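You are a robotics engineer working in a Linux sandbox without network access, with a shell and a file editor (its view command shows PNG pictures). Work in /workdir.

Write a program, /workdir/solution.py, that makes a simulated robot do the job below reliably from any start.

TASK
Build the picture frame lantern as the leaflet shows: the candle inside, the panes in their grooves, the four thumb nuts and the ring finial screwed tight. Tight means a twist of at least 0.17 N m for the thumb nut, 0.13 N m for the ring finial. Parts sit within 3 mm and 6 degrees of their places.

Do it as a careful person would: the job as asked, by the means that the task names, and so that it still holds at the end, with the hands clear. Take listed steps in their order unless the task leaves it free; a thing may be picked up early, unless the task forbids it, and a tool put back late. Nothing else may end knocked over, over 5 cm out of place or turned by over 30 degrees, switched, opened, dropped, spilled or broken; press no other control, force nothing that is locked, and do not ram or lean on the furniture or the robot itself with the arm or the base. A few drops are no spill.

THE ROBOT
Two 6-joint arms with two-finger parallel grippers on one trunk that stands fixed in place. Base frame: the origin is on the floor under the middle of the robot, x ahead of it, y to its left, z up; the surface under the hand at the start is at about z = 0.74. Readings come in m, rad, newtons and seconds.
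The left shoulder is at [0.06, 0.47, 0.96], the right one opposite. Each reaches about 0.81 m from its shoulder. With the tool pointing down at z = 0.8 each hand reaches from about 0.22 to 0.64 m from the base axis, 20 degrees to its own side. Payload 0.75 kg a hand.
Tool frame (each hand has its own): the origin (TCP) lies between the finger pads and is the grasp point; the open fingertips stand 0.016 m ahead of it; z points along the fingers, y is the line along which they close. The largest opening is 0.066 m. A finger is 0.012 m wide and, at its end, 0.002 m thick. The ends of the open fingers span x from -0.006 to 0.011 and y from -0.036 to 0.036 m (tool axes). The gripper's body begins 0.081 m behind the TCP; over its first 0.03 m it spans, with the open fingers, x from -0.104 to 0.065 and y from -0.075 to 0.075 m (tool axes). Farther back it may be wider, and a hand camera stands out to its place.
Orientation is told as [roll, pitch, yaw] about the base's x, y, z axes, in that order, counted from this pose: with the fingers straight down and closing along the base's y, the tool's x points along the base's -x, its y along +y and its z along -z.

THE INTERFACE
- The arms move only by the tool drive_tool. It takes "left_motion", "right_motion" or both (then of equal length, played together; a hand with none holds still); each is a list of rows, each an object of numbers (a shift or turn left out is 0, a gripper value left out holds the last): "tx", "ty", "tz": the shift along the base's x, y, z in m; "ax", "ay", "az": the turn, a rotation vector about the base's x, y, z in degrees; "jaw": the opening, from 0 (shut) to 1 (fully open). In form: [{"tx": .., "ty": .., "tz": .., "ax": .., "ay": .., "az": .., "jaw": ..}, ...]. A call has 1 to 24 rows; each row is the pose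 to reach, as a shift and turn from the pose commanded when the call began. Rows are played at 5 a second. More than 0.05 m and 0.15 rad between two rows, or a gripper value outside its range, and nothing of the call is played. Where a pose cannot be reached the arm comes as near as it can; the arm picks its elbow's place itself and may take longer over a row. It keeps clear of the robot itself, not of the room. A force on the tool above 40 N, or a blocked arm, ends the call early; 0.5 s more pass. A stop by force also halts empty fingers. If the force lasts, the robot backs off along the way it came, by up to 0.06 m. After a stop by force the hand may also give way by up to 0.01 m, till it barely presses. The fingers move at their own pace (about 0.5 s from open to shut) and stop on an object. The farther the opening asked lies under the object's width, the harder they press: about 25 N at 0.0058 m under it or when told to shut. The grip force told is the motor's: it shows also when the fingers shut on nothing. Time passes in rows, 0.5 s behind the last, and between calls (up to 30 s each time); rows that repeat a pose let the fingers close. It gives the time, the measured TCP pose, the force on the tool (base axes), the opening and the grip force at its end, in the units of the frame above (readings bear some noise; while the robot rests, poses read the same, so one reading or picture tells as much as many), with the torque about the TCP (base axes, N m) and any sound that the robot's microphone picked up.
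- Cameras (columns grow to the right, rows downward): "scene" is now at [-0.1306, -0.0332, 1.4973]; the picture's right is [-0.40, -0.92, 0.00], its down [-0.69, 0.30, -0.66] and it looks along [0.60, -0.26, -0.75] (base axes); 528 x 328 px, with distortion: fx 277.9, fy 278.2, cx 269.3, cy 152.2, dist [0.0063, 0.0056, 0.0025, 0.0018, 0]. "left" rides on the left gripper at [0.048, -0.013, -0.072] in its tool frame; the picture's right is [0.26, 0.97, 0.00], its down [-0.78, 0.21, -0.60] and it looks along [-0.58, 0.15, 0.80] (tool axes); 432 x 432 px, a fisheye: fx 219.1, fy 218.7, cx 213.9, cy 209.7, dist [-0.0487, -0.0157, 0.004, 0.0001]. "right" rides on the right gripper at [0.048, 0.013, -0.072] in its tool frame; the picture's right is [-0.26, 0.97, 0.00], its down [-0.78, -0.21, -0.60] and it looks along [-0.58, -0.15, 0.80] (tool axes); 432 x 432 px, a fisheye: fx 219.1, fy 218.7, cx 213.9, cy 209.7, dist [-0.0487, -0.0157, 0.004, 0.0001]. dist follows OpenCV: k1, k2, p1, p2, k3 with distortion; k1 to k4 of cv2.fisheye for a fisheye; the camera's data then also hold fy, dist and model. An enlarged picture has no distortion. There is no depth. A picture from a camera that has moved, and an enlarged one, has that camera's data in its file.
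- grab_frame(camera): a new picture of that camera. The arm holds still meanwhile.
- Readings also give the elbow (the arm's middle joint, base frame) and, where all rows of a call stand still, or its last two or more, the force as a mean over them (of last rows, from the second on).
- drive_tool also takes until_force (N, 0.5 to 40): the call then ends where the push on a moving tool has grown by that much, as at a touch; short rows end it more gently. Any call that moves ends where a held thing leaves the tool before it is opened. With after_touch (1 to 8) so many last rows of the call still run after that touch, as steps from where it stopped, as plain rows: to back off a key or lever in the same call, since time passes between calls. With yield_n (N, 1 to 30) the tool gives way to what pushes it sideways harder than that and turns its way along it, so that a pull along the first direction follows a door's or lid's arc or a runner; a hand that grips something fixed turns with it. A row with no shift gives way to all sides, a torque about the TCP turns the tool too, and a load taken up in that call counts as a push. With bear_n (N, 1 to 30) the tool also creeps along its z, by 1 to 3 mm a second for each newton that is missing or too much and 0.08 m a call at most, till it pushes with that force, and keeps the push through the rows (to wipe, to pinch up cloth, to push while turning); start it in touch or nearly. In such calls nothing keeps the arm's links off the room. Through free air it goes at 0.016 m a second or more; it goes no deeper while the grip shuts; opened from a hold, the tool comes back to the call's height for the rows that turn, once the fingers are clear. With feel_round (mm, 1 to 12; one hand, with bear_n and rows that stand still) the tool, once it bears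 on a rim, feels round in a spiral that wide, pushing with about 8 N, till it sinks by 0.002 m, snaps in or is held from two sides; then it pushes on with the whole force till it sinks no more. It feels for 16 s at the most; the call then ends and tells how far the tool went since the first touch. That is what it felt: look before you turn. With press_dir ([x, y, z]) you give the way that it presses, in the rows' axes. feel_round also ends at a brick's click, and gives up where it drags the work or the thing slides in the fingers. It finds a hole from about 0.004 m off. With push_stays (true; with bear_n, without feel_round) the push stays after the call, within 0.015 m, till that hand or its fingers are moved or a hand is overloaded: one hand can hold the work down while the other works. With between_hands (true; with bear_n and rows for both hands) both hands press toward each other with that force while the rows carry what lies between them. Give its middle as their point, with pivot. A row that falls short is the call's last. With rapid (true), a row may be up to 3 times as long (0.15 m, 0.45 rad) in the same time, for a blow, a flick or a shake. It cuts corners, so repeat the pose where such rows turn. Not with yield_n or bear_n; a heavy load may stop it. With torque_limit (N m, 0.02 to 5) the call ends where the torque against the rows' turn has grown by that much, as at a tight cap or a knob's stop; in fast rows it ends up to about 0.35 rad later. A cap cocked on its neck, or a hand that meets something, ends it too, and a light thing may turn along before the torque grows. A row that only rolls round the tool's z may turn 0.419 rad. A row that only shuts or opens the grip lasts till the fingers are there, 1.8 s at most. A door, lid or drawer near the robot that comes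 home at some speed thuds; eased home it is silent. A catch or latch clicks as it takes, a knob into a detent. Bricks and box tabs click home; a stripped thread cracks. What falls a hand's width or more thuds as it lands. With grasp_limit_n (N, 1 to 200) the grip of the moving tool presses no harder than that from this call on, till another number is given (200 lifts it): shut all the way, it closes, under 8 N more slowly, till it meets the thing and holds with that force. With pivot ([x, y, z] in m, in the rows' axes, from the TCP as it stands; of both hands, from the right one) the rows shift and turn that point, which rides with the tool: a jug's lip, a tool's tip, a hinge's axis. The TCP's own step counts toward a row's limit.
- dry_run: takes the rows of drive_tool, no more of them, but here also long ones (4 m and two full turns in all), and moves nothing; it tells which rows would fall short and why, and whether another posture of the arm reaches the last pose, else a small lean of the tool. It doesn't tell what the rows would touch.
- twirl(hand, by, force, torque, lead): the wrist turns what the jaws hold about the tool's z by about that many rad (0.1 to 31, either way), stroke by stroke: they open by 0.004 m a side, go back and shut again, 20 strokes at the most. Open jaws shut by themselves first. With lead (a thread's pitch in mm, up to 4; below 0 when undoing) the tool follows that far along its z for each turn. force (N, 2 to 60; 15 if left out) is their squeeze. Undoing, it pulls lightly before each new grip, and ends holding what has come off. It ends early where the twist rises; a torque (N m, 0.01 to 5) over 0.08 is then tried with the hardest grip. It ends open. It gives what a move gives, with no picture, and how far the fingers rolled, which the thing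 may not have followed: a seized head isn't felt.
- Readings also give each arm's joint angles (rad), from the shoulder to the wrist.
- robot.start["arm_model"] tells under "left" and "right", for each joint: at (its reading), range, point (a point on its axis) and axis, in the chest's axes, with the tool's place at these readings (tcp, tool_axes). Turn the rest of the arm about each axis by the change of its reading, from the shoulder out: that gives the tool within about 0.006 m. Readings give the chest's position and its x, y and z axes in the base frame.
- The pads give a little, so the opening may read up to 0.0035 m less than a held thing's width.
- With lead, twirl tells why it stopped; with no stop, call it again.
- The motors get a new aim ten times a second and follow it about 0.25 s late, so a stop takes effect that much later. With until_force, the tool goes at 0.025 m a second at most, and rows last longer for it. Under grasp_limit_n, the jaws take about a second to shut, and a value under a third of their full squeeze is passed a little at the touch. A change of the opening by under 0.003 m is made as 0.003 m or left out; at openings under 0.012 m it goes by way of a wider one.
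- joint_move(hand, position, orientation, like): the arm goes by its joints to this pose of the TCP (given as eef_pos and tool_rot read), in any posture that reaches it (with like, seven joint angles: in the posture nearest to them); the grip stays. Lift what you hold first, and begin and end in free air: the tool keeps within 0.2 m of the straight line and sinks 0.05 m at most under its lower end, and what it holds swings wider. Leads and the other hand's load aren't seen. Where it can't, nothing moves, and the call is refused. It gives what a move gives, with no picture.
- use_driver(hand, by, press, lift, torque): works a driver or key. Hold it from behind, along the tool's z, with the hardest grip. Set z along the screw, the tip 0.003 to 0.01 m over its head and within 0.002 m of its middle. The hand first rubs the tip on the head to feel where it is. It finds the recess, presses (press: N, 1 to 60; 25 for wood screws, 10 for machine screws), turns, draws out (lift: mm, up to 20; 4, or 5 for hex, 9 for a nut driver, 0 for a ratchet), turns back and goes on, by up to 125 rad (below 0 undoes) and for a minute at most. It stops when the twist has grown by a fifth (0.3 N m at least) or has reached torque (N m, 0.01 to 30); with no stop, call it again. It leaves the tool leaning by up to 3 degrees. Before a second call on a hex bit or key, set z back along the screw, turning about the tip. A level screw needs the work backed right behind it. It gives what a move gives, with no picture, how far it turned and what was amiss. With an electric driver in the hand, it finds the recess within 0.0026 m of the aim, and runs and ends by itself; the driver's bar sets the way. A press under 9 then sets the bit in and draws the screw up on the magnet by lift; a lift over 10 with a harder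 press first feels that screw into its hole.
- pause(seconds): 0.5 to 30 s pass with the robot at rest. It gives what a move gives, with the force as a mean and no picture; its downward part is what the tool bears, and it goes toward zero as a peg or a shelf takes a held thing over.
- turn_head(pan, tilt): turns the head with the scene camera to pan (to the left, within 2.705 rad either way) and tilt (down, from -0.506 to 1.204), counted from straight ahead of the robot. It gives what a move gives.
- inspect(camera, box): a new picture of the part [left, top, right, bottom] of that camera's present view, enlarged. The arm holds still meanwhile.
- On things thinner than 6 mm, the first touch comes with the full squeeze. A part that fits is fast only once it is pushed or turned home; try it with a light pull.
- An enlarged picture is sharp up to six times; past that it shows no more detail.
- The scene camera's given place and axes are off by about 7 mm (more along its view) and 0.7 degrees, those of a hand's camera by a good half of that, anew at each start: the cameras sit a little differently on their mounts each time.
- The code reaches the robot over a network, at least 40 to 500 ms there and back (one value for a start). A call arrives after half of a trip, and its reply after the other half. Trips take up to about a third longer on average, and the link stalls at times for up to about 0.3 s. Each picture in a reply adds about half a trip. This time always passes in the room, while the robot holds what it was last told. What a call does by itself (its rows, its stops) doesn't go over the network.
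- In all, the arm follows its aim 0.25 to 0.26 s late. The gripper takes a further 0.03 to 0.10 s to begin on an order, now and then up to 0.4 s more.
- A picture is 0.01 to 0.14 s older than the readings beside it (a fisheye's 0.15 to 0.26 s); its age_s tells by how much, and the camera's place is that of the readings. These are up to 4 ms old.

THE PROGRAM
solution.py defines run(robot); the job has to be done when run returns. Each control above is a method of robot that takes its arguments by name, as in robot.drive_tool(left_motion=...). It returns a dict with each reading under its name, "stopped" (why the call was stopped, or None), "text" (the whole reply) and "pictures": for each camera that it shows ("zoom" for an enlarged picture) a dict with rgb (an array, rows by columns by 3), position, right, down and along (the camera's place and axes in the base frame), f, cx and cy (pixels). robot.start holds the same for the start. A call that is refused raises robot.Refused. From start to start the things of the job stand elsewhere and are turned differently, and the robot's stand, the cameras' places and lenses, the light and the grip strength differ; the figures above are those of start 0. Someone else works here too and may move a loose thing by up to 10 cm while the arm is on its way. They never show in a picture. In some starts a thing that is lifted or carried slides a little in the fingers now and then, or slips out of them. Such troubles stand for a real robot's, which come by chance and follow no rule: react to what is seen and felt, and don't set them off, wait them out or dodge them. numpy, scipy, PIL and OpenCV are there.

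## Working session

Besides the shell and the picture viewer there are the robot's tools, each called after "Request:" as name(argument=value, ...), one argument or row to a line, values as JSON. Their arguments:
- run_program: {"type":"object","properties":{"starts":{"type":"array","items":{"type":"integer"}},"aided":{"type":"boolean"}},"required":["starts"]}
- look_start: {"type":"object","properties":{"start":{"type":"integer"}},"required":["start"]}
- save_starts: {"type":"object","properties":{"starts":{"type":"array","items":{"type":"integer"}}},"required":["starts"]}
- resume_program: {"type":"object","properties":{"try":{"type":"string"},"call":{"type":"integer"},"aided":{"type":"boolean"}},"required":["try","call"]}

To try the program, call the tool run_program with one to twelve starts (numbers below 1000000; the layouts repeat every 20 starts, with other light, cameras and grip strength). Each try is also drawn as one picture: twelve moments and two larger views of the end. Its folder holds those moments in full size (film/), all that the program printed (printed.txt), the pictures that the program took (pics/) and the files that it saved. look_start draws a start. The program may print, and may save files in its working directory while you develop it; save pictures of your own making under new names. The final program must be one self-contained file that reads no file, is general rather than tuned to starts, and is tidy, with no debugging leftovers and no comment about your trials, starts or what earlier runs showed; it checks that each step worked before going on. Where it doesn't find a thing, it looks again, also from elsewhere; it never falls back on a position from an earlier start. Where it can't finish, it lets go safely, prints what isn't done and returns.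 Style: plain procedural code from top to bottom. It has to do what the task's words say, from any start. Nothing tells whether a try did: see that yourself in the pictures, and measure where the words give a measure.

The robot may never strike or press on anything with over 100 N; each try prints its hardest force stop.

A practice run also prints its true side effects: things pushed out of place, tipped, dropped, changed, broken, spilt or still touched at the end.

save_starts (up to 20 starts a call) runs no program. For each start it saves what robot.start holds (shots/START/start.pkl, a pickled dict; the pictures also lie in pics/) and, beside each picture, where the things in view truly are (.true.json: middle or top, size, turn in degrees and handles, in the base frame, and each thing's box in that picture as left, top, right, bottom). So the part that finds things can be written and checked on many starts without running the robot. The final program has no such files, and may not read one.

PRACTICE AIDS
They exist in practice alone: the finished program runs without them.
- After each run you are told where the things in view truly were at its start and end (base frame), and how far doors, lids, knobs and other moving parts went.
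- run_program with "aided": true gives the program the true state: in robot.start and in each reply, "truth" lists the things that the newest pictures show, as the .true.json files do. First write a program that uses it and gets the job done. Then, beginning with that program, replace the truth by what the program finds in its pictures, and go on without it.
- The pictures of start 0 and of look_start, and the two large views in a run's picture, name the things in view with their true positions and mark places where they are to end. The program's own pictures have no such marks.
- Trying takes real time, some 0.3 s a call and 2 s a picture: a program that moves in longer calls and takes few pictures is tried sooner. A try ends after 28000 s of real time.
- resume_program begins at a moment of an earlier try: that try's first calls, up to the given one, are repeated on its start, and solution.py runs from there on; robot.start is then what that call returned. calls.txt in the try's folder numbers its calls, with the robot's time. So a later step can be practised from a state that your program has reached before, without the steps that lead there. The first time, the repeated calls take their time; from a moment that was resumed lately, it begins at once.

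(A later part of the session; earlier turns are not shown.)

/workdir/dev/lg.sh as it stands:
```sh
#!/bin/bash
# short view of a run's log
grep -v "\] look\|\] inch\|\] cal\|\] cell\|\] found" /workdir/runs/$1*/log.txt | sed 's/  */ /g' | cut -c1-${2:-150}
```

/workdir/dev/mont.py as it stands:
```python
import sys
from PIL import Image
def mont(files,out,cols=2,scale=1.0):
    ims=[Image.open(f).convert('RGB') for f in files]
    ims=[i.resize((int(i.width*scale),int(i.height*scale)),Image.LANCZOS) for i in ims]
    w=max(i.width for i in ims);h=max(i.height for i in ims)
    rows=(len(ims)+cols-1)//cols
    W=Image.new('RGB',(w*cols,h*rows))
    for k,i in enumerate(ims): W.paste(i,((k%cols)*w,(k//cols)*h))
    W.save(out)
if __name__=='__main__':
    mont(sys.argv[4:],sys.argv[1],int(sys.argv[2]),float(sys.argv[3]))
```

Request:
run_program(
  starts=[21,22,24,25,26,27],
)

```text
start 21: the program ran to its end; ended at 751 s after 478 calls; force stops 0; side effects: none; picture: runs/034_start21/film.png
truly, at the start (base frame, m): candle cup middle [0.353, 0.108, 0.759], turned -90.0 degrees; beaded ring middle [0.383, 0.008, 0.761], turned -90.0 degrees; unlit candle middle [0.353, 0.188, 0.776], turned -90.0 degrees; grooved post middle [0.368, -0.297, 0.804], turned -90.0 degrees; framed pane middle [0.488, -0.316, 0.8], turned 0.0 degrees; grooved post middle [0.368, -0.357, 0.804], turned -90.0 degrees; framed pane middle [0.488, -0.371, 0.8], turned 0.0 degrees; grooved post middle [0.368, -0.417, 0.804], turned -90.0 degrees; framed pane middle [0.488, -0.426, 0.8], turned 0.0 degrees; grooved post middle [0.368, -0.477, 0.804], turned -90.0 degrees; framed pane middle [0.488, -0.481, 0.8], turned 0.0 degrees; lantern crown plate middle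 [0.478, 0.158, 0.762], turned -90.0 degrees; lantern roof middle [0.498, 0.008, 0.781], turned -90.0 degrees; round hood middle [0.288, 0.008, 0.752], turned -90.0 degrees; thumb nut middle [0.283, -0.297, 0.754], turned -90.0 degrees; thumb nut middle [0.283, -0.357, 0.754], turned -90.0 degrees
truly, at the end (base frame, m): candle cup middle [0.422, -0.145, 0.771], turned -116.0 degrees; beaded ring middle [0.423, -0.144, 0.769], turned -113.0 degrees; unlit candle middle [0.422, -0.145, 0.792], turned -101.0 degrees; grooved post middle [0.384, -0.087, 0.816], turned 170.0 degrees; framed pane middle [0.433, -0.096, 0.818], turned -11.0 degrees; grooved post middle [0.482, -0.106, 0.816], turned -12.0 degrees; framed pane middle [0.488, -0.37, 0.8], turned 0.0 degrees; grooved post middle [0.364, -0.185, 0.816], turned -101.0 degrees; framed pane middle [0.488, -0.425, 0.8], turned 0.0 degrees; grooved post middle [0.462, -0.205, 0.816], turned -101.0 degrees; framed pane middle [0.488, -0.48, 0.8], turned 0.0 degrees; lantern crown plate middle [0.478, 0.158, 0.762], turned -90.0 degrees; lantern roof middle [0.498, 0.008, 0.781], turned -90.0 degrees; round hood middle [0.288, 0.008, 0.752], turned -90.0 degrees; thumb nut middle [0.283, -0.297, 0.754], turned -90.0 degrees; thumb nut middle [0.283, -0.357, 0.754], turned -90.0 degrees
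Trying again: the base is not where it was
Trying again: the pane sits askew in the hand

start 22: the program ran to its end; ended at 1066 s after 530 calls; force stops 0; side effects: none; picture: runs/034_start22/film.png
truly, at the start (base frame, m): candle cup middle [0.353, 0.108, 0.759], turned -90.0 degrees; beaded ring middle [0.383, 0.008, 0.761], turned -90.0 degrees; unlit candle middle [0.353, 0.188, 0.776], turned -90.0 degrees; grooved post middle [0.368, -0.297, 0.804], turned -90.0 degrees; framed pane middle [0.488, -0.316, 0.8], turned 0.0 degrees; grooved post middle [0.368, -0.357, 0.804], turned -90.0 degrees; framed pane middle [0.488, -0.371, 0.8], turned 0.0 degrees; grooved post middle [0.368, -0.417, 0.804], turned -90.0 degrees; framed pane middle [0.488, -0.426, 0.8], turned 0.0 degrees; grooved post middle [0.368, -0.477, 0.804], turned -90.0 degrees; framed pane middle [0.488, -0.481, 0.8], turned 0.0 degrees; lantern crown plate middle [0.478, 0.158, 0.762], turned -90.0 degrees; lantern roof middle [0.498, 0.008, 0.781], turned -90.0 degrees; round hood middle [0.288, 0.008, 0.752], turned -90.0 degrees; thumb nut middle [0.283, -0.297, 0.754], turned -90.0 degrees; thumb nut middle [0.283, -0.357, 0.754], turned -90.0 degrees
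truly, at the end (base frame, m): candle cup middle [0.434, -0.165, 0.771], turned -105.0 degrees; beaded ring middle [0.434, -0.165, 0.769], turned -123.0 degrees; unlit candle middle [0.434, -0.165, 0.792], turned -90.0 degrees; grooved post middle [0.483, -0.116, 0.816], turned -92.0 degrees; framed pane middle [0.484, -0.166, 0.818], turned 90.0 degrees; grooved post middle [0.484, -0.216, 0.816], turned -88.0 degrees; framed pane middle [0.488, -0.372, 0.8], turned 0.0 degrees; grooved post middle [0.384, -0.116, 0.816], turned -90.0 degrees; framed pane middle [0.488, -0.427, 0.8], turned 0.0 degrees; grooved post middle [0.384, -0.216, 0.816], turned -90.0 degrees; framed pane middle [0.488, -0.482, 0.8], turned 0.0 degrees; lantern crown plate middle [0.478, 0.158, 0.762], turned -90.0 degrees; lantern roof middle [0.498, 0.008, 0.781], turned -90.0 degrees; round hood middle [0.288, 0.008, 0.752], turned -90.0 degrees; thumb nut middle [0.283, -0.297, 0.754], turned -90.0 degrees; thumb nut middle [0.283, -0.357, 0.754], turned -90.0 degrees
Trying again: the pane sits askew in the hand
Trying again: the pane is not where it was
Trying again: the pane is not where it was
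Trying again: the pane is not where it was
Trying again: the pane is not where it was
Trying again: the pane is not where it was
Trying again: the pane is not where it was
Stopped, as the pane could not be put in its place. Not done: pane, pane, pane, pane, crown plate, thumb nut, thumb nut, thumb nut, thumb nut, roof, hood, ring finial

start 24: the program ran to its end; ended at 2326 s after 1199 calls; force stops 0; side effects: none; picture: runs/034_start24/film.png
truly, at the start (base frame, m): candle cup middle [0.353, 0.108, 0.759], turned -90.0 degrees; beaded ring middle [0.383, 0.008, 0.761], turned -90.0 degrees; unlit candle middle [0.353, 0.188, 0.776], turned -90.0 degrees; grooved post middle [0.368, -0.297, 0.804], turned -90.0 degrees; framed pane middle [0.488, -0.316, 0.8], turned 0.0 degrees; grooved post middle [0.368, -0.357, 0.804], turned -90.0 degrees; framed pane middle [0.488, -0.371, 0.8], turned 0.0 degrees; grooved post middle [0.368, -0.417, 0.804], turned -90.0 degrees; framed pane middle [0.488, -0.426, 0.8], turned 0.0 degrees; grooved post middle [0.368, -0.477, 0.804], turned -90.0 degrees; framed pane middle [0.488, -0.481, 0.8], turned 0.0 degrees; lantern crown plate middle [0.478, 0.158, 0.762], turned -90.0 degrees; lantern roof middle [0.498, 0.008, 0.781], turned -90.0 degrees; round hood middle [0.288, 0.008, 0.752], turned -90.0 degrees; thumb nut middle [0.283, -0.297, 0.754], turned -90.0 degrees; thumb nut middle [0.283, -0.357, 0.754], turned -90.0 degrees
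truly, at the end (base frame, m): candle cup middle [0.433, -0.166, 0.771], turned -99.0 degrees; beaded ring middle [0.433, -0.165, 0.769], turned -104.0 degrees; unlit candle middle [0.433, -0.166, 0.792], turned -94.0 degrees; grooved post middle [0.485, -0.119, 0.816], turned -91.0 degrees; framed pane middle [0.482, -0.169, 0.818], turned -93.0 degrees; grooved post middle [0.48, -0.219, 0.816], turned -92.0 degrees; grooved post middle [0.385, -0.114, 0.816], turned -92.0 degrees; framed pane middle [0.431, -0.217, 0.818], turned -2.0 degrees; grooved post middle [0.38, -0.214, 0.816], turned -94.0 degrees; framed pane middle [0.383, -0.164, 0.818], turned -93.0 degrees; lantern crown plate middle [0.433, -0.167, 0.878], turned -93.0 degrees; lantern roof middle [0.432, -0.166, 0.91], turned -93.0 degrees; round hood middle [0.432, -0.166, 0.93], turned -93.0 degrees; thumb nut middle [0.485, -0.119, 0.89], turned 97.0 degrees; thumb nut middle [0.48, -0.219, 0.89], turned 87.0 degrees; thumb nut middle [0.385, -0.114, 0.89], turned 105.0 degrees
Trying again: the candle cup is not where it was
Trying again: the ring finial cannot be reached
Trying again: the ring finial cannot be reached
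Trying again: the ring finial cannot be reached
Trying again: the ring finial cannot be reached
Trying again: the ring finial cannot be reached
Trying again: the ring finial cannot be reached
Trying again: the ring finial cannot be reached
Stopped, as the ring finial could not be put in its place. Not done: ring finial

start 25: the program ran to its end; ended at 1027 s after 596 calls; force stops 0; side effects: none; picture: runs/034_start25/film.png
truly, at the start (base frame, m): candle cup middle [0.353, 0.108, 0.759], turned -90.0 degrees; beaded ring middle [0.383, 0.008, 0.761], turned -90.0 degrees; unlit candle middle [0.353, 0.188, 0.776], turned -90.0 degrees; grooved post middle [0.368, -0.297, 0.804], turned -90.0 degrees; framed pane middle [0.488, -0.316, 0.8], turned 0.0 degrees; grooved post middle [0.368, -0.357, 0.804], turned -90.0 degrees; framed pane middle [0.488, -0.371, 0.8], turned 0.0 degrees; grooved post middle [0.368, -0.417, 0.804], turned -90.0 degrees; framed pane middle [0.488, -0.426, 0.8], turned 0.0 degrees; grooved post middle [0.368, -0.477, 0.804], turned -90.0 degrees; framed pane middle [0.488, -0.481, 0.8], turned 0.0 degrees; lantern crown plate middle [0.478, 0.158, 0.762], turned -90.0 degrees; lantern roof middle [0.498, 0.008, 0.781], turned -90.0 degrees; round hood middle [0.288, 0.008, 0.752], turned -90.0 degrees; thumb nut middle [0.283, -0.297, 0.754], turned -90.0 degrees; thumb nut middle [0.283, -0.357, 0.754], turned -90.0 degrees
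truly, at the end (base frame, m): candle cup middle [0.437, -0.163, 0.771], turned -91.0 degrees; beaded ring middle [0.437, -0.163, 0.769], turned -105.0 degrees; unlit candle middle [0.436, -0.164, 0.792], turned -91.0 degrees; grooved post middle [0.489, -0.116, 0.816], turned -93.0 degrees; framed pane middle [0.485, -0.166, 0.818], turned -93.0 degrees; grooved post middle [0.483, -0.216, 0.816], turned -93.0 degrees; framed pane middle [0.439, -0.114, 0.818], turned -3.0 degrees; grooved post middle [0.389, -0.111, 0.816], turned -93.0 degrees; framed pane middle [0.434, -0.213, 0.818], turned -3.0 degrees; grooved post middle [0.384, -0.211, 0.816], turned -93.0 degrees; framed pane middle [0.386, -0.161, 0.818], turned -93.0 degrees; lantern crown plate middle [0.436, -0.164, 0.878], turned -93.0 degrees; lantern roof middle [0.498, 0.008, 0.781], turned -90.0 degrees; round hood middle [0.288, 0.008, 0.752], turned -90.0 degrees; thumb nut middle [0.489, -0.116, 0.89], turned 100.0 degrees; thumb nut middle [0.283, -0.357, 0.754], turned -90.0 degrees
Trying again: the thumb nut is not in the hand

start 26: the program ran to its end; ended at 1090 s after 548 calls; force stops 0; side effects: none; picture: runs/034_start26/film.png
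truly, at the start (base frame, m): candle cup middle [0.353, 0.108, 0.759], turned -90.0 degrees; beaded ring middle [0.383, 0.008, 0.761], turned -90.0 degrees; unlit candle middle [0.353, 0.188, 0.776], turned -90.0 degrees; grooved post middle [0.368, -0.297, 0.804], turned -90.0 degrees; framed pane middle [0.488, -0.316, 0.8], turned 0.0 degrees; grooved post middle [0.368, -0.357, 0.804], turned -90.0 degrees; framed pane middle [0.488, -0.371, 0.8], turned 0.0 degrees; grooved post middle [0.368, -0.417, 0.804], turned -90.0 degrees; framed pane middle [0.488, -0.426, 0.8], turned 0.0 degrees; grooved post middle [0.368, -0.477, 0.804], turned -90.0 degrees; framed pane middle [0.488, -0.481, 0.8], turned 0.0 degrees; lantern crown plate middle [0.478, 0.158, 0.762], turned -90.0 degrees; lantern roof middle [0.498, 0.008, 0.781], turned -90.0 degrees; round hood middle [0.288, 0.008, 0.752], turned -90.0 degrees; thumb nut middle [0.283, -0.297, 0.754], turned -90.0 degrees; thumb nut middle [0.283, -0.357, 0.754], turned -90.0 degrees
truly, at the end (base frame, m): candle cup middle [0.432, -0.166, 0.771], turned -89.0 degrees; beaded ring middle [0.433, -0.165, 0.769], turned -123.0 degrees; unlit candle middle [0.432, -0.165, 0.792], turned -95.0 degrees; grooved post middle [0.482, -0.115, 0.816], turned -92.0 degrees; framed pane middle [0.483, -0.166, 0.818], turned 91.0 degrees; grooved post middle [0.483, -0.215, 0.816], turned -87.0 degrees; framed pane middle [0.488, -0.372, 0.8], turned 0.0 degrees; grooved post middle [0.382, -0.117, 0.816], turned -89.0 degrees; framed pane middle [0.488, -0.427, 0.8], turned 0.0 degrees; grooved post middle [0.383, -0.217, 0.816], turned -90.0 degrees; framed pane middle [0.488, -0.482, 0.8], turned 0.0 degrees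; lantern crown plate middle [0.478, 0.158, 0.762], turned -90.0 degrees; lantern roof middle [0.498, 0.008, 0.781], turned -90.0 degrees; round hood middle [0.288, 0.008, 0.752], turned -90.0 degrees; thumb nut middle [0.283, -0.297, 0.754], turned -90.0 degrees; thumb nut middle [0.283, -0.357, 0.754], turned -90.0 degrees
Trying again: the pane sits askew in the hand
Trying again: the pane is not where it was
Trying again: the pane is not where it was
Trying again: the pane is not where it was
Trying again: the pane is not where it was
Trying again: the pane is not where it was
Trying again: the pane is not where it was
Stopped, as the pane could not be put in its place. Not done: pane, pane, pane, pane, crown plate, thumb nut, thumb nut, thumb nut, thumb nut, roof, hood, ring finial

start 27: the program ran to its end; ended at 945 s after 549 calls; force stops 0; side effects: none; picture: runs/034_start27/film.png
truly, at the start (base frame, m): candle cup middle [0.353, 0.108, 0.759], turned -90.0 degrees; beaded ring middle [0.383, 0.008, 0.761], turned -90.0 degrees; unlit candle middle [0.353, 0.188, 0.776], turned -90.0 degrees; grooved post middle [0.368, -0.297, 0.804], turned -90.0 degrees; framed pane middle [0.488, -0.316, 0.8], turned 0.0 degrees; grooved post middle [0.368, -0.357, 0.804], turned -90.0 degrees; framed pane middle [0.488, -0.371, 0.8], turned 0.0 degrees; grooved post middle [0.368, -0.417, 0.804], turned -90.0 degrees; framed pane middle [0.488, -0.426, 0.8], turned 0.0 degrees; grooved post middle [0.368, -0.477, 0.804], turned -90.0 degrees; framed pane middle [0.488, -0.481, 0.8], turned 0.0 degrees; lantern crown plate middle [0.478, 0.158, 0.762], turned -90.0 degrees; lantern roof middle [0.498, 0.008, 0.781], turned -90.0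 degrees; round hood middle [0.288, 0.008, 0.752], turned -90.0 degrees; thumb nut middle [0.283, -0.297, 0.754], turned -90.0 degrees; thumb nut middle [0.283, -0.357, 0.754], turned -90.0 degrees
truly, at the end (base frame, m): candle cup middle [0.43, -0.167, 0.771], turned -106.0 degrees; beaded ring middle [0.429, -0.168, 0.769], turned -148.0 degrees; unlit candle middle [0.431, -0.167, 0.792], turned -92.0 degrees; grooved post middle [0.482, -0.12, 0.816], turned -94.0 degrees; framed pane middle [0.48, -0.17, 0.818], turned 88.0 degrees; grooved post middle [0.478, -0.22, 0.816], turned -90.0 degrees; framed pane middle [0.488, -0.371, 0.8], turned 0.0 degrees; grooved post middle [0.382, -0.117, 0.816], turned -92.0 degrees; framed pane middle [0.488, -0.426, 0.8], turned 0.0 degrees; grooved post middle [0.379, -0.217, 0.816], turned -92.0 degrees; framed pane middle [0.488, -0.481, 0.8], turned 0.0 degrees; lantern crown plate middle [0.478, 0.158, 0.762], turned -90.0 degrees; lantern roof middle [0.498, 0.008, 0.781], turned -90.0 degrees; round hood middle [0.288, 0.008, 0.752], turned -90.0 degrees; thumb nut middle [0.283, -0.297, 0.754], turned -90.0 degrees; thumb nut middle [0.283, -0.357, 0.754], turned -90.0 degrees
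Trying again: the pane sits askew in the hand
Trying again: the pane is not where it was
Trying again: the pane is not where it was
Trying again: the pane is not where it was
Trying again: the pane is not where it was
Trying again: the pane is not where it was
Trying again: the pane is not where it was
Stopped, as the pane could not be put in its place. Not done: pane, pane, pane, pane, crown plate, thumb nut, thumb nut, thumb nut, thumb nut, roof, hood, ring finial
```

```bash
cd /workdir; dev/lg.sh 034_start22 | grep -n "" | sed -n '/PLAN pane/,$p' | head -50; ls runs/034_start22/shots | grep pane
```

```text
151:[323 682s] PLAN pane 1.59 0.06 90.08 0.0
152:[327 686s] fit pane [0.64 0.65] [ -0.12 -0.02 0.01 -18.74 3.35 -3.31]
153:[328 691s] settle 0 [-0.16 0.2 0.24 3.27 0.07 2.26] [ 1.78 -0.94 -2.39 0.11 -0.73 0.66]
154:[329 693s] closed pane 2.0 25.2
155:[331 693s] fit pane [0.56] [-0.44 0.39 -0. -1.75 3.79 6.45]
156:[331 693s] grip [ 0.29 0.66 -0.57 -0.86 4.19 -7.84]
157:[337 706s] fit pane [0.67 0.75] [ 0.6 1.13 0.05 8.94 -5.07 -3.21]
158:[337 706s] fit pane [0.69 0.75] [ 0.75 1.13 -0.16 9.19 -5.24 -6.64]
159:[339 706s] seat [0.64 0.66] [-0.23 0.16 -0.04 -0.05 0.06 1.53]
160:[340 712s] settle 0 [ 0.89 0.05 1.7 -0.24 -2.34 1.64] [ 1.77 -0.21 -0.26 -0.78 -2.98 -0.35]
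161:[341 715s] settle 1 [ 0.25 0.55 2.64 5.77 -3.23 2.14] [ 1. -3.54 0.45 1.08 -3.87 -2.38]
162:[342 717s] settle 2 [-0.63 -0.14 -1.46 -5.3 2.89 -5.11] [ 2.4 -1.11 -1.05 -0.67 -1.6 2.06]
163:[343 720s] dip [-0.47 -0.05 -7.21 -1.64 -3.17 5.17] [-0.8 0. 0.2]
164:[344 723s] lower 67.79 [-0.55 0.25 66.43 0.59 -1.91 0.15] [-0.3 0.6 1.1]
165:[345 726s] lower 31.43 [ 0.35 0.86 31.03 1.14 -2.36 3.63] [0.7 0.3 1.4]
166:[346 728s] lower 10.0 [ 0.17 0.45 10.4 0.02 -0.78 -2.38] [-0.1 0.6 0.9]
167:[347 730s] lower -3.0 [ 0.84 0.23 0.34 0.81 -2.06 -0.87] [0. 0.7 9.3]
168:[350 730s] fit pane [0. 0.69] [ 0.02 0.12 0.17 1.8 0.79 -1.2 ]
169:[350 730s] fit pane [0. 0.68] [-0.14 0.13 0.36 1.61 1.61 0.93]
170:[350 730s] TROUBLE the pane sits askew in the hand
171:[369 752s] check base 0.57 [ 0.48 0.16 -0.04 0.16 -1.45 1.18]
172:[369 752s] check crown plate 0.82 [ 0.22 0.18 -0.02 -0.09 0.09 -0.14]
173:[369 752s] check roof 0.74 [ 0.25 0.14 -0.04 0.2 0.29 0.64]
174:[369 752s] check pane 0.67 [ 0.67 -0.59 0. -2.04 0.36 0.68]
175:[369 752s] check pane 0.65 [ 0.73 -0.48 0.01 -1.4 0.24 0. ]
176:[369 752s] check pane 0.7 [ 0.63 -0.38 0. -1.11 -0.42 0.07]
177:[369 752s] check hood 0.7 [ 0.19 0.08 -0.01 -0.01 0.03 -0.23]
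178:[369 752s] check ring finial 0.74 [ 0.23 0.07 -0. -0.17 0.25 0.06]
179:[369 752s] check thumb nut 0.66 [ 0.2 0.08 -0.01 0.08 0.29 0.11]
180:[369 752s] check thumb nut 0.72 [ 0.21 -0.01 -0.01 0.06 0.3 -0.12]
181:[369 752s] check thumb nut 0.67 [ 0.39 0.04 -0. -0.21 0.51 0.09]
182:[369 752s] check thumb nut 0.62 [ 0.33 0.14 -0.01 -0.12 0.39 0.04]
183:[369 752s] check pair of bars 0.73 [ 0.23 0.15 0.01 0.55 0.39 -3.13]
184:[369 752s] check pane holder 0.73 [-0.02 0.09 -0. -0.5 -0.37 2.99]
185:[369 752s] check pane holder 0.74 [-0.2 -0.03 0. -0.96 -0.92 5.38]
186:[369 752s] check pane holder 0.71 [ 0.28 0.2 0. -0.51 -1.15 -0.34]
187:[369 752s] check pane holder 0.75 [ 0.04 0.02 0. -0.84 -1.07 -0.69]
188:[369 752s] check cross 0.39 [ 0. 0.15 -0. 0.16 0.03 6.19]
189:[369 752s] search pane 0.57 [ 487.63 -166.73 740.09]
190:[375 780s] PLAN pane 2.27 89.33 -89.77 0.0
191:[380 787s] fit pane [0.09 0.68] [-0.89 0.03 0.09 -2.68 11.96 0.24]
192:[380 787s] TROUBLE the pane is not where it was
193:[399 810s] check base 0.58 [-0.1 -0.09 0.03 -0.28 -1.13 -1.56]
194:[399 810s] check crown plate 0.82 [ 0.23 0.18 -0.01 -0.1 -0.06 -0.08]
195:[399 810s] check roof 0.75 [ 0.24 0.13 -0.03 0.01 0.3 0.78]
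196:[399 810s] check pane 0.67 [ 0.68 -0.61 0.01 -2.05 0.3 0.31]
197:[399 810s] check pane 0.65 [ 0.74 -0.5 0.01 -1.29 0.1 0.63]
198:[399 810s] check pane 0.7 [ 0.59 -0.37 0. -0.93 -0.49 0.09]
199:[399 810s] check hood 0.7 [ 0.21 0.09 -0.01 -0.02 0.03 -0.04]
200:[399 810s] check ring finial 0.74 [ 0.24 0.09 -0. -0.23 0.13 0.17]
0327_pane.jpg
0331_pane.jpg
0337_pane.jpg
0350_pane.jpg
0380_pane.jpg
0408_pane.jpg
0436_pane.jpg
0464_pane.jpg
0492_pane.jpg
0520_pane.jpg
```

```bash
cd /workdir && python3 dev/mont.py /tmp/m.png 2 0.8 runs/034_start22/shots/0337_pane.jpg runs/034_start22/shots/0350_pane.jpg runs/034_start22/shots/0380_pane.jpg runs/034_start22/shots/0408_pane.jpg; for s in 21 24 25; do echo == $s; dev/lg.sh 034_start$s | grep -B6 -A2 "TROUBLE" | grep -v "\] check" | head -40; done
```

```text
== 21
[239 406s] wiggle 4.0 [2.1 0.2 1.5]
[240 408s] lower 38.36 [ 3.36 -0.23 39.08 3.83 -3.81 -6.08] [ 0.9 -0.7 2.4]
[241 410s] lower 10.0 [ 7.62 2.38 23.05 15.09 -21.86 -4.72] [-0.5 -3.4 15.6]
[245 414s] fit post [0.31 0.4 ] [ -0.44 -0.87 -0.02 -11.8 5.88 -1.44]
[245 414s] fit post [0.47 0.64] [ -6.24 -1.08 -0.65 -18.13 100.39 -3.1 ]
[247 414s] seat [0.17 0.17] [ -9.74 1.44 0. 0. -0.01 -83.54]
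[247 414s] TROUBLE the base is not where it was
[267 433s] fit post [0.48 0.5 ] [ 0.11 -0.21 -0.02 -3.15 -0.49 -0.16]
[267 433s] fit post [0.54 0.52] [ 0.21 -0.35 0.53 4.17 11.72 2.19]
--
[444 700s] lower 33.59 [-1.17 -0.63 32.71 0.72 4.22 -3.76] [-0.1 -0.6 1.3]
[445 702s] lower 10.0 [0.15 0.37 9.89 0.09 1.42 2.69] [0. 0.1 1.3]
[446 703s] lower -3.0 [ 1.24 1.79 -0.08 6.82 -4.69 3.5 ] [ 1. 0.9 10.7]
[449 703s] fit pane [0. 0.] [0. 0. 0. 0. 0. 0.]
[449 703s] fit pane [0. 0.] [0. 0. 0. 0. 0. 0.]
[449 703s] fit pane [0. 0.] [0. 0. 0. 0. 0. 0.]
[449 703s] TROUBLE the pane sits askew in the hand
== 24
[96 234s] fit candle cup [0.67] [-0.49 -0.24 -0.04 4.21 -4.85 -0. ]
[96 234s] grip [ 0.77 0.43 -0.46 -4.52 -8.7 2.01]
[101 242s] fit candle cup [0.71 0. ] [ 0.12 -0.06 -0.12 -1.9 -2.37 0.02]
[101 242s] fit candle cup [0.71 0. ] [ 0.16 -0.07 -0.18 -2.87 -3.03 0.04]
[107 259s] PLAN candle cup 0.58 0.11 0.3 0.0
[112 269s] fit candle cup [0.02 0.12] [-1.1 -3.29 0. 0.88 0.03 0. ]
[112 269s] TROUBLE the candle cup is not where it was
--
[950 1763s] settle 0 [-0.51 0.83 -1.87 -4.16 1.29 -1.34] [ 0.61 0.66 -8.28 -1.77 6.74 0.74]
[951 1766s] dip [ 0.1 -0.45 -5.71 1.81 -4.1 2.61] [-0.1 0.6 0.8]
[952 1768s] lower -3.0 [-0.24 0.32 0.33 0.83 -3.12 2.27] [ 0.9 -0.6 7.4]
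[955 1768s] fit hood [0.68 0.49] [-0.01 -0.02 0.02 -0.24 8.84 0.06]
[955 1768s] fit hood [0.68 0.5 ] [-0.05 -0.03 0.07 -1.15 12.66 0.07]
[955 1768s] PLACED hood [-0.09 0.43 0.37 1.52 5.3 2.01]
[969 1780s] TROUBLE the ring finial cannot be reached
[986 1821s] search ring finial 0.61 [292.83 -98.47 745.05]
[1006 1857s] TROUBLE the ring finial cannot be reached
[1023 1898s] search ring finial 0.64 [292.82 -98.47 745.05]
[1043 1933s] TROUBLE the ring finial cannot be reached
[1060 1974s] search ring finial 0.62 [292.82 -98.45 745.05]
[1080 2011s] TROUBLE the ring finial cannot be reached
[1097 2057s] search ring finial 0.63 [292.84 -98.46 745.05]
[1117 2094s] TROUBLE the ring finial cannot be reached
[1134 2140s] search ring finial 0.63 [292.82 -98.44 745.05]
[1154 2186s] TROUBLE the ring finial cannot be reached
[1171 2232s] search ring finial 0.64 [292.85 -98.48 745.05]
[1191 2280s] TROUBLE the ring finial cannot be reached
== 25
[564 969s] roll -5.5 True -2.6 [-0.02 0.02 -0.04] [4.6 2.8 0.3] 35.7 0.0
[565 969s] fit thumb nut [0.76] [-0.72 -3.43 -0.5 -0.53 1.91 -0. ]
[565 969s] HEIGHT [ 3.24 -3.76 0.86 0.51 0.43 -684.04]
[566 972s] settle 0 [ 0.04 1.34 0.86 2.07 -0.93 2.45] [ 1.73 3.61 -9.92 -1.09 5.81 2.75]
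[567 974s] settle 1 [ 0.06 -0.14 0.82 4.2 2.21 0.04] [ 0.51 2.57 -9.61 1.71 5.94 1.28]
[569 981s] REPLY drive_tool ["right joints allow a turn about the tool's z of: [0.873, -5.061]", 'stopped in row 13 (right hand): the held thing left 
[569 981s] TROUBLE the thumb nut is not in the hand
```

View /tmp/m.png

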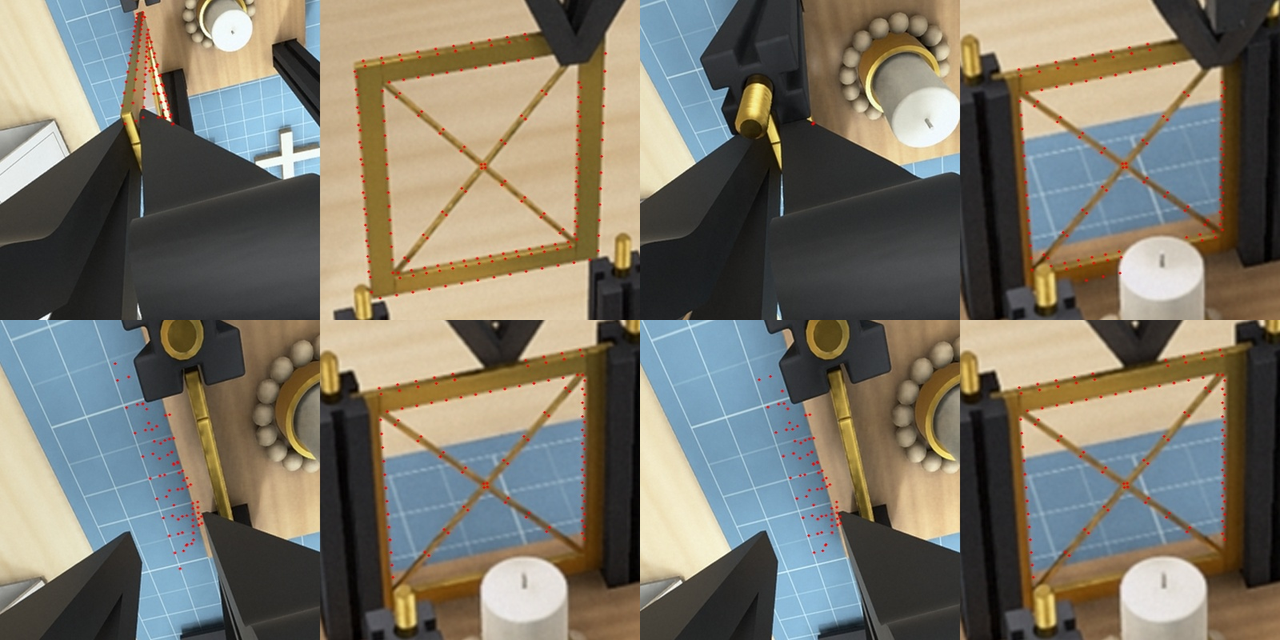

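```bash
cd /workdir && dev/lg.sh 034_start21 | grep -v "\] check" | awk -F'[][ ]' '$2>=205 && $2<=300' | head -90
```

```text
[205 358s] fit candle [0.65 0.79] [-0.02 0.03 -0.05 1.37 -0.01 -0. ]
[205 358s] fit candle [0.64 0.8 ] [ 0.03 0.03 -0.26 4.2 3.56 -0.04]
[207 358s] seat [0.78 0.83] [ 0.05 0.06 -0.02 -0.03 0.05 0.35]
[208 361s] settle 0 [-1.86 0.24 -0.33 -2.99 4.24 2.84] [ 1.53 -1.15 -0.2 0.6 -0.7 -0.74]
[209 363s] settle 1 [ 0.86 0.45 0.37 1.54 -3.57 1.03] [ 1.62 -1.5 -0.45 -0.16 -2.36 -0.92]
[210 365s] dip [ 0.29 0.93 -5.39 -0.82 -4.61 -1.88] [1.1 0.2 1.4]
[211 367s] lower -3.0 [-0.96 0.36 0.19 -1.1 -0.51 -0.5 ] [-1.4 -0.5 5.9]
[214 367s] fit candle [0.62 0.24] [ 0.06 -0.06 0.01 -1.29 -1.8 0.02]
[214 367s] fit candle [0.63 0.24] [ 0.24 -0.23 0.14 -6.12 -8.34 0.11]
[214 367s] PLACED candle [-0.91 0.12 -0.21 -2.86 -2.03 -0.58]
[217 372s] PLAN post 0.04 -0.37 0.64 0.0
[221 375s] fit post [0.72 0.8 ] [ 0.01 0.05 -0.23 -1.26 -1.19 10.11]
[222 380s] settle 0 [ 0.92 -0.17 0.95 0.14 2.07 -1.92] [ 0.15 -3.39 0.78 0.81 -2.87 -1.92]
[223 381s] closed post 18.9 23.4
[225 381s] fit post [0.6] [ 0.05 0.14 -0.01 -1.02 0.77 2.77]
[225 381s] grip [-0.73 -0.04 -1.09 0.84 4.62 -1.35]
[230 387s] fit post [0.23 0.38] [-0.11 -0.33 0.09 -5.81 4.03 -2.16]
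[230 387s] fit post [0.38 0.63] [ -6.26 -0.81 -0.8 -20.15 128.86 -6.33]
[230 387s] fit post [0.45 0.61] [ -7.15 -0.78 -1.27 -14.76 190.3 -5.71]
[232 387s] seat [0.45 0.33] [ 0.84 1.13 -0. -0.01 -0.01 4.22]
[233 391s] settle 0 [-2.43 1.5 -0.57 2.6 3.84 -1.65] [ 2.26 -4. 6.46 3.37 -8.4 0.81]
[234 392s] settle 1 [-1.69 1.7 0.86 -1.19 0.42 0.23] [ 5.53 -3.19 3.4 2.86 -5.18 3.78]
[235 394s] settle 2 [ 0.59 1.65 -0.61 2.37 -2.49 7.11] [ 6.24 -1.75 2.54 2.9 -8.15 0.45]
[236 396s] dip [ 1.14 -0.95 -5.58 -3.1 -4.41 -2.73] [ 0.9 -0.6 1.4]
[237 399s] lower 92.42 [ 0.53 -0.79 91.86 -4.43 -0.53 -2.88] [ 1.2 -1.9 2.9]
[238 401s] lower 56.86 [ 3.24 10.25 77.68 33.52 -23.09 3.46] [-3. -4.3 21.8]
[239 406s] wiggle 4.0 [2.1 0.2 1.5]
[240 408s] lower 38.36 [ 3.36 -0.23 39.08 3.83 -3.81 -6.08] [ 0.9 -0.7 2.4]
[241 410s] lower 10.0 [ 7.62 2.38 23.05 15.09 -21.86 -4.72] [-0.5 -3.4 15.6]
[245 414s] fit post [0.31 0.4 ] [ -0.44 -0.87 -0.02 -11.8 5.88 -1.44]
[245 414s] fit post [0.47 0.64] [ -6.24 -1.08 -0.65 -18.13 100.39 -3.1 ]
[247 414s] seat [0.17 0.17] [ -9.74 1.44 0. 0. -0.01 -83.54]
[247 414s] TROUBLE the base is not where it was
[267 433s] fit post [0.48 0.5 ] [ 0.11 -0.21 -0.02 -3.15 -0.49 -0.16]
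[267 433s] fit post [0.54 0.52] [ 0.21 -0.35 0.53 4.17 11.72 2.19]
[269 437s] lower -3.0 [ 1.34 0.54 2.28 1.38 -7.77 3.25] [-5.4 -2.1 17.5]
[270 443s] wiggle 4.0 [-3.2 -1.9 11.4]
[271 444s] lower -3.0 [ 2.82 1.7 2.08 3.49 -10.41 1.78] [-6.4 -3.1 13.9]
[284 453s] search post 0.71 [ 408.97 -236.33 738.47]
[293 486s] PLAN post 0.37 59.34 -10.91 0.0
[297 491s] fit post [0.64 0.68] [-0.21 0.43 0.15 0.22 0.34 2.1 ]
[299 497s] settle 0 [ 0.11 1.11 0.42 1.63 -2.69 4.8 ] [-0.81 1.4 -3.98 2.35 1.75 -4.94]
[300 499s] settle 1 [-0.88 0.85 0.47 2.72 -5.51 -0.88] [ 1.19 -1.5 -0.02 1.69 -2.97 -2.01]
```

```bash
cd /workdir && dev/lg.sh 034_start25 260 | awk -F'[][ ]' '$2>=505 && $2<=570' | head -90; ls runs/034_start24/shots | head -12
```

```text
[507 852s] fit thumb nut [0.79 0.75] [ 0.47 0.29 -0.06 -1.04 -3.3 -0. ]
[508 856s] settle 0 [ 2.9 1.77 1.57 5.6 -4.41 -6.16] [-0.74 -7. -3.07 1.35 -1.88 -0.83]
[509 857s] settle 1 [-1.62 0.14 -0.19 -4.1 1.15 3.02] [ 2.73 -7.11 -2.03 -1.88 -0.77 3.68]
[510 859s] settle 2 [ 1.26 -0.14 -0.56 -1.76 4.56 0.3 ] [ 0.17 -3.88 -6.21 -0.15 3. -0.58]
[511 861s] closed thumb nut 20.5 33.5
[513 861s] fit thumb nut [0.79] [-0.24 -0.17 -0.02 -0.76 -2.58 -0. ]
[513 861s] grip [-1.6 0.08 0.34 -1.31 -0.24 1.69]
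[520 877s] fit thumb nut [0.66 0.46] [-0.04 0.01 -0.02 -0.51 1.63 -0. ]
[520 877s] fit thumb nut [0.65 0.48] [-0.08 0.02 -0.07 -0.86 2.95 -0. ]
[522 877s] seat [0.58 0.68] [ 0.14 -0.08 -0.01 -0.01 -0.21 0.08]
[523 882s] settle 0 [-0.44 -1.07 -0.5 -0.66 -1.82 -1.06] [ 0.01 -2.15 -1.6 -1.18 2.59 -0.1 ]
[524 884s] settle 1 [-0.53 0.73 0.95 0.87 0.73 -1.47] [ 0.7 -2.08 -3.64 -0.49 4.54 1.45]
[525 886s] dip [-0.05 -0.22 -3.24 1.22 -3.38 0.33] [1.2 0.8 4.5]
[527 891s] roll 5.5 True 2.89 [ 0.11 -0.06 0.03] [-2.3 -1.7 -2.8] 21.3 6.7
[529 896s] roll -5.49 True -2.59 [-0.02 0.02 -0.05] [ 0.4 -0.1 0.2] 36.1 0.1
[530 896s] fit thumb nut [0.73] [ 0.13 0.64 0.16 -0.04 1.7 0. ]
[530 896s] HEIGHT [ 0.04 0.17 5.07 0.09 0.66 794.65]
[532 902s] roll 5.49 True 2.89 [0. 0.06 0.06] [-0.2 1.2 -0.2] 21.3 7.5
[534 907s] roll -5.5 True -2.59 [-0.04 0.03 0. ] [2. 1.3 0.5] 36.5 0.1
[535 907s] fit thumb nut [0.7] [-0.53 -0.25 0.17 0.02 1.51 0. ]
[535 907s] HEIGHT [ 0.25 0.09 4.43 -0.19 0.7 1597.92]
[536 909s] settle 0 [ 0.41 -0.4 -1.52 -3.78 0.76 3.83] [ 0.64 0.48 -5.35 -1.92 5.52 -0.81]
[538 914s] roll 5.49 True 2.88 [ 0.03 -0.02 0.06] [-1.4 -0.5 0.7] 21.3 6.5
[540 919s] roll -5.48 True -2.59 [-0.04 0. 0. ] [ 2.3 2.1 -0.5] 36.5 0.1
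[541 919s] fit thumb nut [0.72] [ 0.5 0.21 -0.52 0.05 1.44 0. ]
[541 919s] HEIGHT [ 0.61 -0.3 3.5 -0.52 0.66 2406.69]
[542 922s] settle 0 [ 1.31 0.92 2.34 1.76 -2.8 -7.26] [ 0.55 2.71 -16.15 -2.22 10.17 3.55]
[543 924s] settle 1 [-0.69 -0.71 -2.13 -2.02 7.44 1.88] [ -0.28 4.75 -15.65 -0.2 11.83 1.41]
[545 929s] roll 5.49 True 2.88 [-0.06 0.04 0.04] [-0.2 0.3 0.5] 21.3 6.8
[547 934s] roll -5.48 True -2.59 [ 0.01 -0.02 -0.08] [1.3 1.9 0.3] 36.5 0.0
[548 934s] fit thumb nut [0.75] [ 0.37 -0.35 -0.51 0.22 1.61 0. ]
[548 934s] HEIGHT [ 1.38 -0.91 2.96 0.88 -0.47 -3060.16]
[550 939s] roll 5.5 True 2.9 [ 0.05 -0.03 0.07] [1.5 1.7 2. ] 21.3 7.2
[552 944s] roll -5.5 True -2.6 [-0.05 -0.01 -0.03] [-0.7 -0.3 -0.3] 36.5 0.0
[553 944s] fit thumb nut [0.72] [-0.4 -0.32 -0.49 0.26 1.75 0. ]
[553 944s] HEIGHT [ 1.06 -0.93 1.8 0.81 -0.08 -2269.47]
[554 946s] settle 0 [-0.59 -0.08 -2.06 -0.89 -1.48 -1.5 ] [ 0.46 3.31 -8.27 -1.19 6.13 3.07]
[555 948s] settle 1 [-0.27 0.06 -0.34 -0.19 -1.07 0.2 ] [ 0.89 2.4 -5.91 -1.69 4.27 3.41]
[557 953s] roll 5.5 True 2.89 [ 0.06 -0.09 0.06] [-1.6 -0.6 -0.4] 21.3 7.1
[559 958s] roll -5.49 True -2.6 [-0.02 -0.02 -0.04] [1.4 2.6 0.2] 36.5 0.2
[560 958s] fit thumb nut [0.76] [ 0.3 -0.22 -0.25 -0.18 1.61 0. ]
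[560 958s] HEIGHT [ 1.15 -0.9 0.91 0.68 0.21 -1480.22]
[562 964s] roll 5.49 True 2.89 [-0.03 -0.1 0.07] [ 4.6 2.7 -0.5] 20.5 4.4
[564 969s] roll -5.5 True -2.6 [-0.02 0.02 -0.04] [4.6 2.8 0.3] 35.7 0.0
[565 969s] fit thumb nut [0.76] [-0.72 -3.43 -0.5 -0.53 1.91 -0. ]
[565 969s] HEIGHT [ 3.24 -3.76 0.86 0.51 0.43 -684.04]
[566 972s] settle 0 [ 0.04 1.34 0.86 2.07 -0.93 2.45] [ 1.73 3.61 -9.92 -1.09 5.81 2.75]
[567 974s] settle 1 [ 0.06 -0.14 0.82 4.2 2.21 0.04] [ 0.51 2.57 -9.61 1.71 5.94 1.28]
[569 981s] REPLY drive_tool ["right joints allow a turn about the tool's z of: [0.873, -5.061]", 'stopped in row 13 (right hand): the held thing left the tool; the commanded pose is now the measured one']
[569 981s] TROUBLE the thumb nut is not in the hand
0064_seat.jpg
0075_seat.jpg
0091_candle_cup.jpg
0096_candle_cup.jpg
0101_candle_cup.jpg
0112_candle_cup.jpg
0157_candle_cup.jpg
0161_candle_cup.jpg
0166_candle_cup.jpg
0177_candle_cup.jpg
0182_candle_cup.jpg
0187_candle_cup.jpg
```

```bash
cd /workdir && sed -n '/^def roll/,$p' src_old_0031/70_job.py | head -90; for r in 025_start5 025_start1 034_start24; do echo == $r; dev/lg.sh $r 170 | grep "HEIGHT\|TWIST" | cut -c1-100 | head -44; done
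```

```text
def roll(arm, angle, rate=0.4, **options):
    """Rolls the wrist by angle, at rate a row; tells whether it got all the way."""
    count = int(np.ceil(abs(angle) / rate))
    done = drive(arm, [arm.aim + ROLL * angle * (number + 1) / count for number in range(count)], **options)
    note("roll", round(angle, 2), done, arm.joints[5], arm.torque, arm.force, arm.opening * 1000, arm.squeeze)
    return done


def loosen_hand(arm, target):
    """Opens the hand round the screwed part, rolls the wrist back and measures the part; gives its height."""
    part, period, arm.held = arm.held, arm.held.kind.period, None
    drive(arm, [np.r_[arm.anchor[:5], arm.joints[5]]] * 3, np.ptp(part.kind.form.corners[:, 0]) + 0.014)
    back = (arm.joints[5] + 2.7) // period * period if period else arm.joints[5] + 2.6
    if back > 0.1:
        roll(arm, -back)
        arm.drags.append(-arm.torque[2])
    part.pose = upright(part.pose)
    views = sights(arm, [part], False)
    fit = refit(part, views, spread(1.5, 1.5, 0.3, 6))
    fit = fit if fit.share > 0.45 else refit(part, views, spread(4, 2, 0.3, 15))
    if fit.share < 0.3:
        raise Trouble(f"the {part.kind.name} is off its thread")
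    part.pose = upright(fit.pose) @ spin(back)
    note("HEIGHT", gap(part.pose, target) * 1000)
    return part.pose[2, 3] - target[2, 3]


def take_anew(arm, part, target, squeeze):
    """Grips the screwed part again. The hand leans toward its place, so that the lantern does not wander."""
    goal = part.pose @ shift(*part.kind.hold)
    goal = (goal if part.kind.period else shift(*goal[:3, 3]) @ spin(heading(tool_pose(arm) @ FINGERS_DOWN)))
    goal = goal @ shift(z=BITE + MM) @ FINGERS_DOWN
    miss = gap(goal, tool_pose(arm))
    if norm(miss[:2]) > 1.2 * MM or abs(miss[2]) > 2 * MM or norm(miss[3:]) > 0.1:
        settle(arm, goal, BITE * Z, 1.0 * MM, 2 * MM)
    homeward = np.clip(gap(target, part.pose)[:2] / 2, -MM, MM)
    arm.anchor = aim_for(arm, joint_path(arm, [shift(*homeward, -MM) @ goal], arm.joints)[0])
    drive(arm, [arm.anchor] * 3, 0, grasp_limit_n=squeeze)
    arm.held, arm.grip = part, inverse(part.pose) @ tool_pose(arm)


def tighten(arm, wanted):
    """Turns on in small steps until the twist is well over wanted or the fingers slip; gives the twist reached."""
    twists, drag, slipped = [0, 0], np.median(arm.drags), 0
    while arm.joints[5] < 2.7 and twists[-2] < 1.4 * wanted and slipped < (0.45 if arm.held.kind.period else 1.0):
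        angle = 0.08 if twists[-1] > 0.08 else 0.25
        slipped += angle if twists[-1] > 0.08 else 0
        roll(arm, angle, 0.06)
        twists = sorted(twists + [arm.torque[2] - drag])
    note("TWIST", drag, np.array(twists[-6:]), slipped)
    return twists[-2]


def screw(arm, step, target):
    """Runs the held part down its thread with a grip that slips at the seat, then tightens it."""
    part, heights, twist = arm.held, [step.entry] * 3, 0
    stroke_angle = part.kind.period or 5.5
    arm.anchor = aim_for(arm, joint_path(arm, [shift(z=-3 * MM) @ tool_pose(arm)], arm.joints)[0])
    drive(arm, [arm.anchor] * 3, 0, grasp_limit_n=LIGHT_GRIP)
    roll(arm, min(stroke_angle, 2.9 - arm.joints[5]))
    for _ in range(26):
        heights.append(loosen_hand(arm, target))
        if twist > 1.1 * step.twist:
            return
        stalled = heights[-1] > heights[-3] - 0.3 * MM
        if stalled and heights[-1] > 2 * MM and heights[-1] > heights[-4] - 0.5 * MM:
            raise Trouble(f"the {part.kind.name} does not run down its thread")
        if heights[-1] < (0.8 * MM if part.kind.period else 0.4 * MM) or twist > 0.08 or stalled and heights[-1] < 2 * MM:
            take_anew(arm, part, target, HARDEST_GRIP)
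            twist = tighten(arm, step.twist)
        else:
            take_anew(arm, part, target, LIGHT_GRIP)
            roll(arm, min(stroke_angle, 2.9 - arm.joints[5]), torque_limit=0.2)
    raise Trouble(f"the {part.kind.name} does not get tight")


def install(step):
    arm, threaded = S.builder, step.kind in (NUT, FINIAL)
    part = min((part for part in S.parts if part.kind is step.kind and not part.built),
               key=lambda part: norm(part.pose[:3, 3] - the(BASE).pose[:3, 3]))
    S.current = part
    target = the(step.on).pose @ step.pose
    way = plan(arm, part, part.pose, target, step.entry, (0,) if threaded else (0, 10, 20, 30))
    if way is None:
        bring_near(part, target, step.entry)
        way = plan(arm, part, part.pose, target, step.entry, (0,) if threaded else (0, 10, 20, 30))
    note("PLAN", part.kind.name, way.cost, heading(way.source @ way.grip @ FINGERS_DOWN) / DEG, heading(way.target @ way.grip @ FINGERS_DOWN) / DEG, tilt(way.grip @ FINGERS_DOWN) / DEG)
    pick(arm, part, way)
    if threaded:
        way.target = way.target @ spin(reach(arm, way.target @ way.grip)[5] + 2.6)
== 025_start5
== 025_start1
== 034_start24
[620 1123s] HEIGHT [ -0.19 0.19 5.55 0.38 -0.84 797.19]
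[625 1134s] HEIGHT [ -0.25 0.07 4.65 0.73 -0.69 1587.19]
[632 1149s] HEIGHT [ -0.1 0.12 3.94 1.08 -0.41 2381.1 ]
[637 1160s] HEIGHT [ 0.12 -0.36 2.9 -1.4 -0.06 -3101.53]
[642 1171s] HEIGHT [ 0.02 -0.31 2.17 -1.03 -0.48 -2301.44]
[647 1182s] HEIGHT [ 0.19 -0.34 1.22 -0.66 -0.74 -1500.17]
[652 1193s] HEIGHT [ 0.84 -0.94 0.38 -0.3 -0.87 -714.89]
[655 1199s] TWIST 0.04 [0. 0. 0.24 0.3 ] 0.08
[658 1201s] HEIGHT [ 0.78 -1.24 0.45 -0.45 -0.83 -1027.15]
[692 1269s] HEIGHT [ -0.57 -0.11 5.02 0.34 -1.17 800.6 ]
[697 1280s] HEIGHT [ -1.19 -1.26 4.38 0.84 -1.02 1598.33]
[704 1295s] HEIGHT [ -0.57 -2.27 3.48 1.35 -0.71 2398.25]
[712 1312s] HEIGHT [ -0.16 -3.39 2.57 -1.82 0.15 -3074.49]
[717 1323s] HEIGHT [ -0.24 -3.64 1.78 -1.41 -0.46 -2280.29]
[723 1336s] HEIGHT [ 1.19 -3.59 0.96 -0.98 -0.86 -1473.23]
[728 1346s] HEIGHT [ 0.66 -3.53 0.02 -0.53 -1.09 -678.4 ]
[731 1352s] TWIST 0.04 [0. 0. 0.29 0.29] 0.08
[734 1354s] HEIGHT [ 0.82 -4.1 -0.32 -0.72 -1.01 -1004.25]
[768 1423s] HEIGHT [ -2.24 3.2 5.33 0.29 -1.48 811.14]
[774 1436s] HEIGHT [ -3.38 2.72 4.42 0.93 -1.35 1624.71]
[780 1449s] HEIGHT [ -3.65 2.33 3.6 1.61 -1.02 2436.02]
[785 1460s] HEIGHT [ -3.33 2.62 2.59 -2.21 0.38 -3059.09]
[790 1471s] HEIGHT [ -3.41 2.82 1.74 -1.78 -0.42 -2256.56]
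[795 1482s] HEIGHT [ -3.3 3.2 0.94 -1.29 -0.95 -1451.53]
[800 1493s] HEIGHT [ -3.98 3.79 0.1 -0.77 -1.28 -666.04]
[803 1498s] TWIST 0.04 [0. 0. 0.29 0.29] 0.08
[806 1501s] HEIGHT [ -4.06 3.67 0.31 -0.99 -1.16 -993.1 ]
[850 1583s] HEIGHT [ -0.42 -0.54 5.35 0.16 -1.58 796.42]
[855 1594s] HEIGHT [ -0.49 -0.68 4.34 0.83 -1.51 1601.1 ]
[861 1607s] HEIGHT [ -0.79 -0.37 3.6 1.58 -1.23 2412.86]
[866 1618s] HEIGHT [ -1.58 0.02 2.51 -2.29 0.61 -3067.86]
[872 1631s] HEIGHT [ -2.19 -0.19 1.79 -1.91 -0.28 -2260.29]
[878 1644s] HEIGHT [ -3.06 0.07 0.8 -1.44 -0.88 -1452.75]
[885 1660s] HEIGHT [ -2.95 -0.38 0.16 -0.92 -1.28 -652.97]
[889 1666s] TWIST 0.04 [0. 0. 0.22 0.26 0.27] 0.16
[892 1669s] HEIGHT [ -2.82 -0.02 0.35 -1.19 -1.1 -1054.07]
```

```bash
cd /workdir && python3 dev/mont.py /tmp/m.png 2 0.8 runs/034_start21/shots/0230_post.jpg runs/034_start21/shots/0245_post.jpg runs/034_start21/shots/0232_seat.jpg runs/034_start24/shots/0112_candle_cup.jpg; dev/lg.sh 034_start24 | awk -F'[][ ]' '$2>=85 && $2<=160' | grep -v "\] check"
```

```text
[86 212s] RELAY candle cup left [0.27 0.05 0.75] 0.03 False True False 0.26 0.0
[91 226s] fit candle cup [0.74 0.5 ] [ 0.76 -0.21 -0.16 -0.39 -8.04 0. ]
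[92 230s] settle 0 [ 1.15 -0.06 0.05 -0.22 1. -3.43] [-0.31 0.13 -1.88 1.57 0.87 -0.02]
[93 232s] settle 1 [-0.33 0.8 0.26 -0.35 -4.27 -2.85] [ 0.22 -2.46 2.65 -0.8 -2.83 0.25]
[94 234s] closed candle cup 34.5 32.5
[96 234s] fit candle cup [0.67] [-0.49 -0.24 -0.04 4.21 -4.85 -0. ]
[96 234s] grip [ 0.77 0.43 -0.46 -4.52 -8.7 2.01]
[101 242s] fit candle cup [0.71 0. ] [ 0.12 -0.06 -0.12 -1.9 -2.37 0.02]
[101 242s] fit candle cup [0.71 0. ] [ 0.16 -0.07 -0.18 -2.87 -3.03 0.04]
[107 259s] PLAN candle cup 0.58 0.11 0.3 0.0
[112 269s] fit candle cup [0.02 0.12] [-1.1 -3.29 0. 0.88 0.03 0. ]
[112 269s] TROUBLE the candle cup is not where it was
[131 290s] search candle cup 0.64 [361.77 89.92 745.02]
[152 328s] RELAY candle cup left [0.27 0.05 0.75] 0.0 False True False 0.0 0.0
[157 341s] fit candle cup [0.76 0.59] [ 0.45 0.02 -0.03 -0.78 -8.04 0. ]
[158 346s] settle 0 [ 0.08 0.41 -0.36 0.89 7.7 -2.76] [ 0.42 0.76 -3.1 3.44 3.76 -3.93]
[159 347s] closed candle cup 34.7 32.6
```

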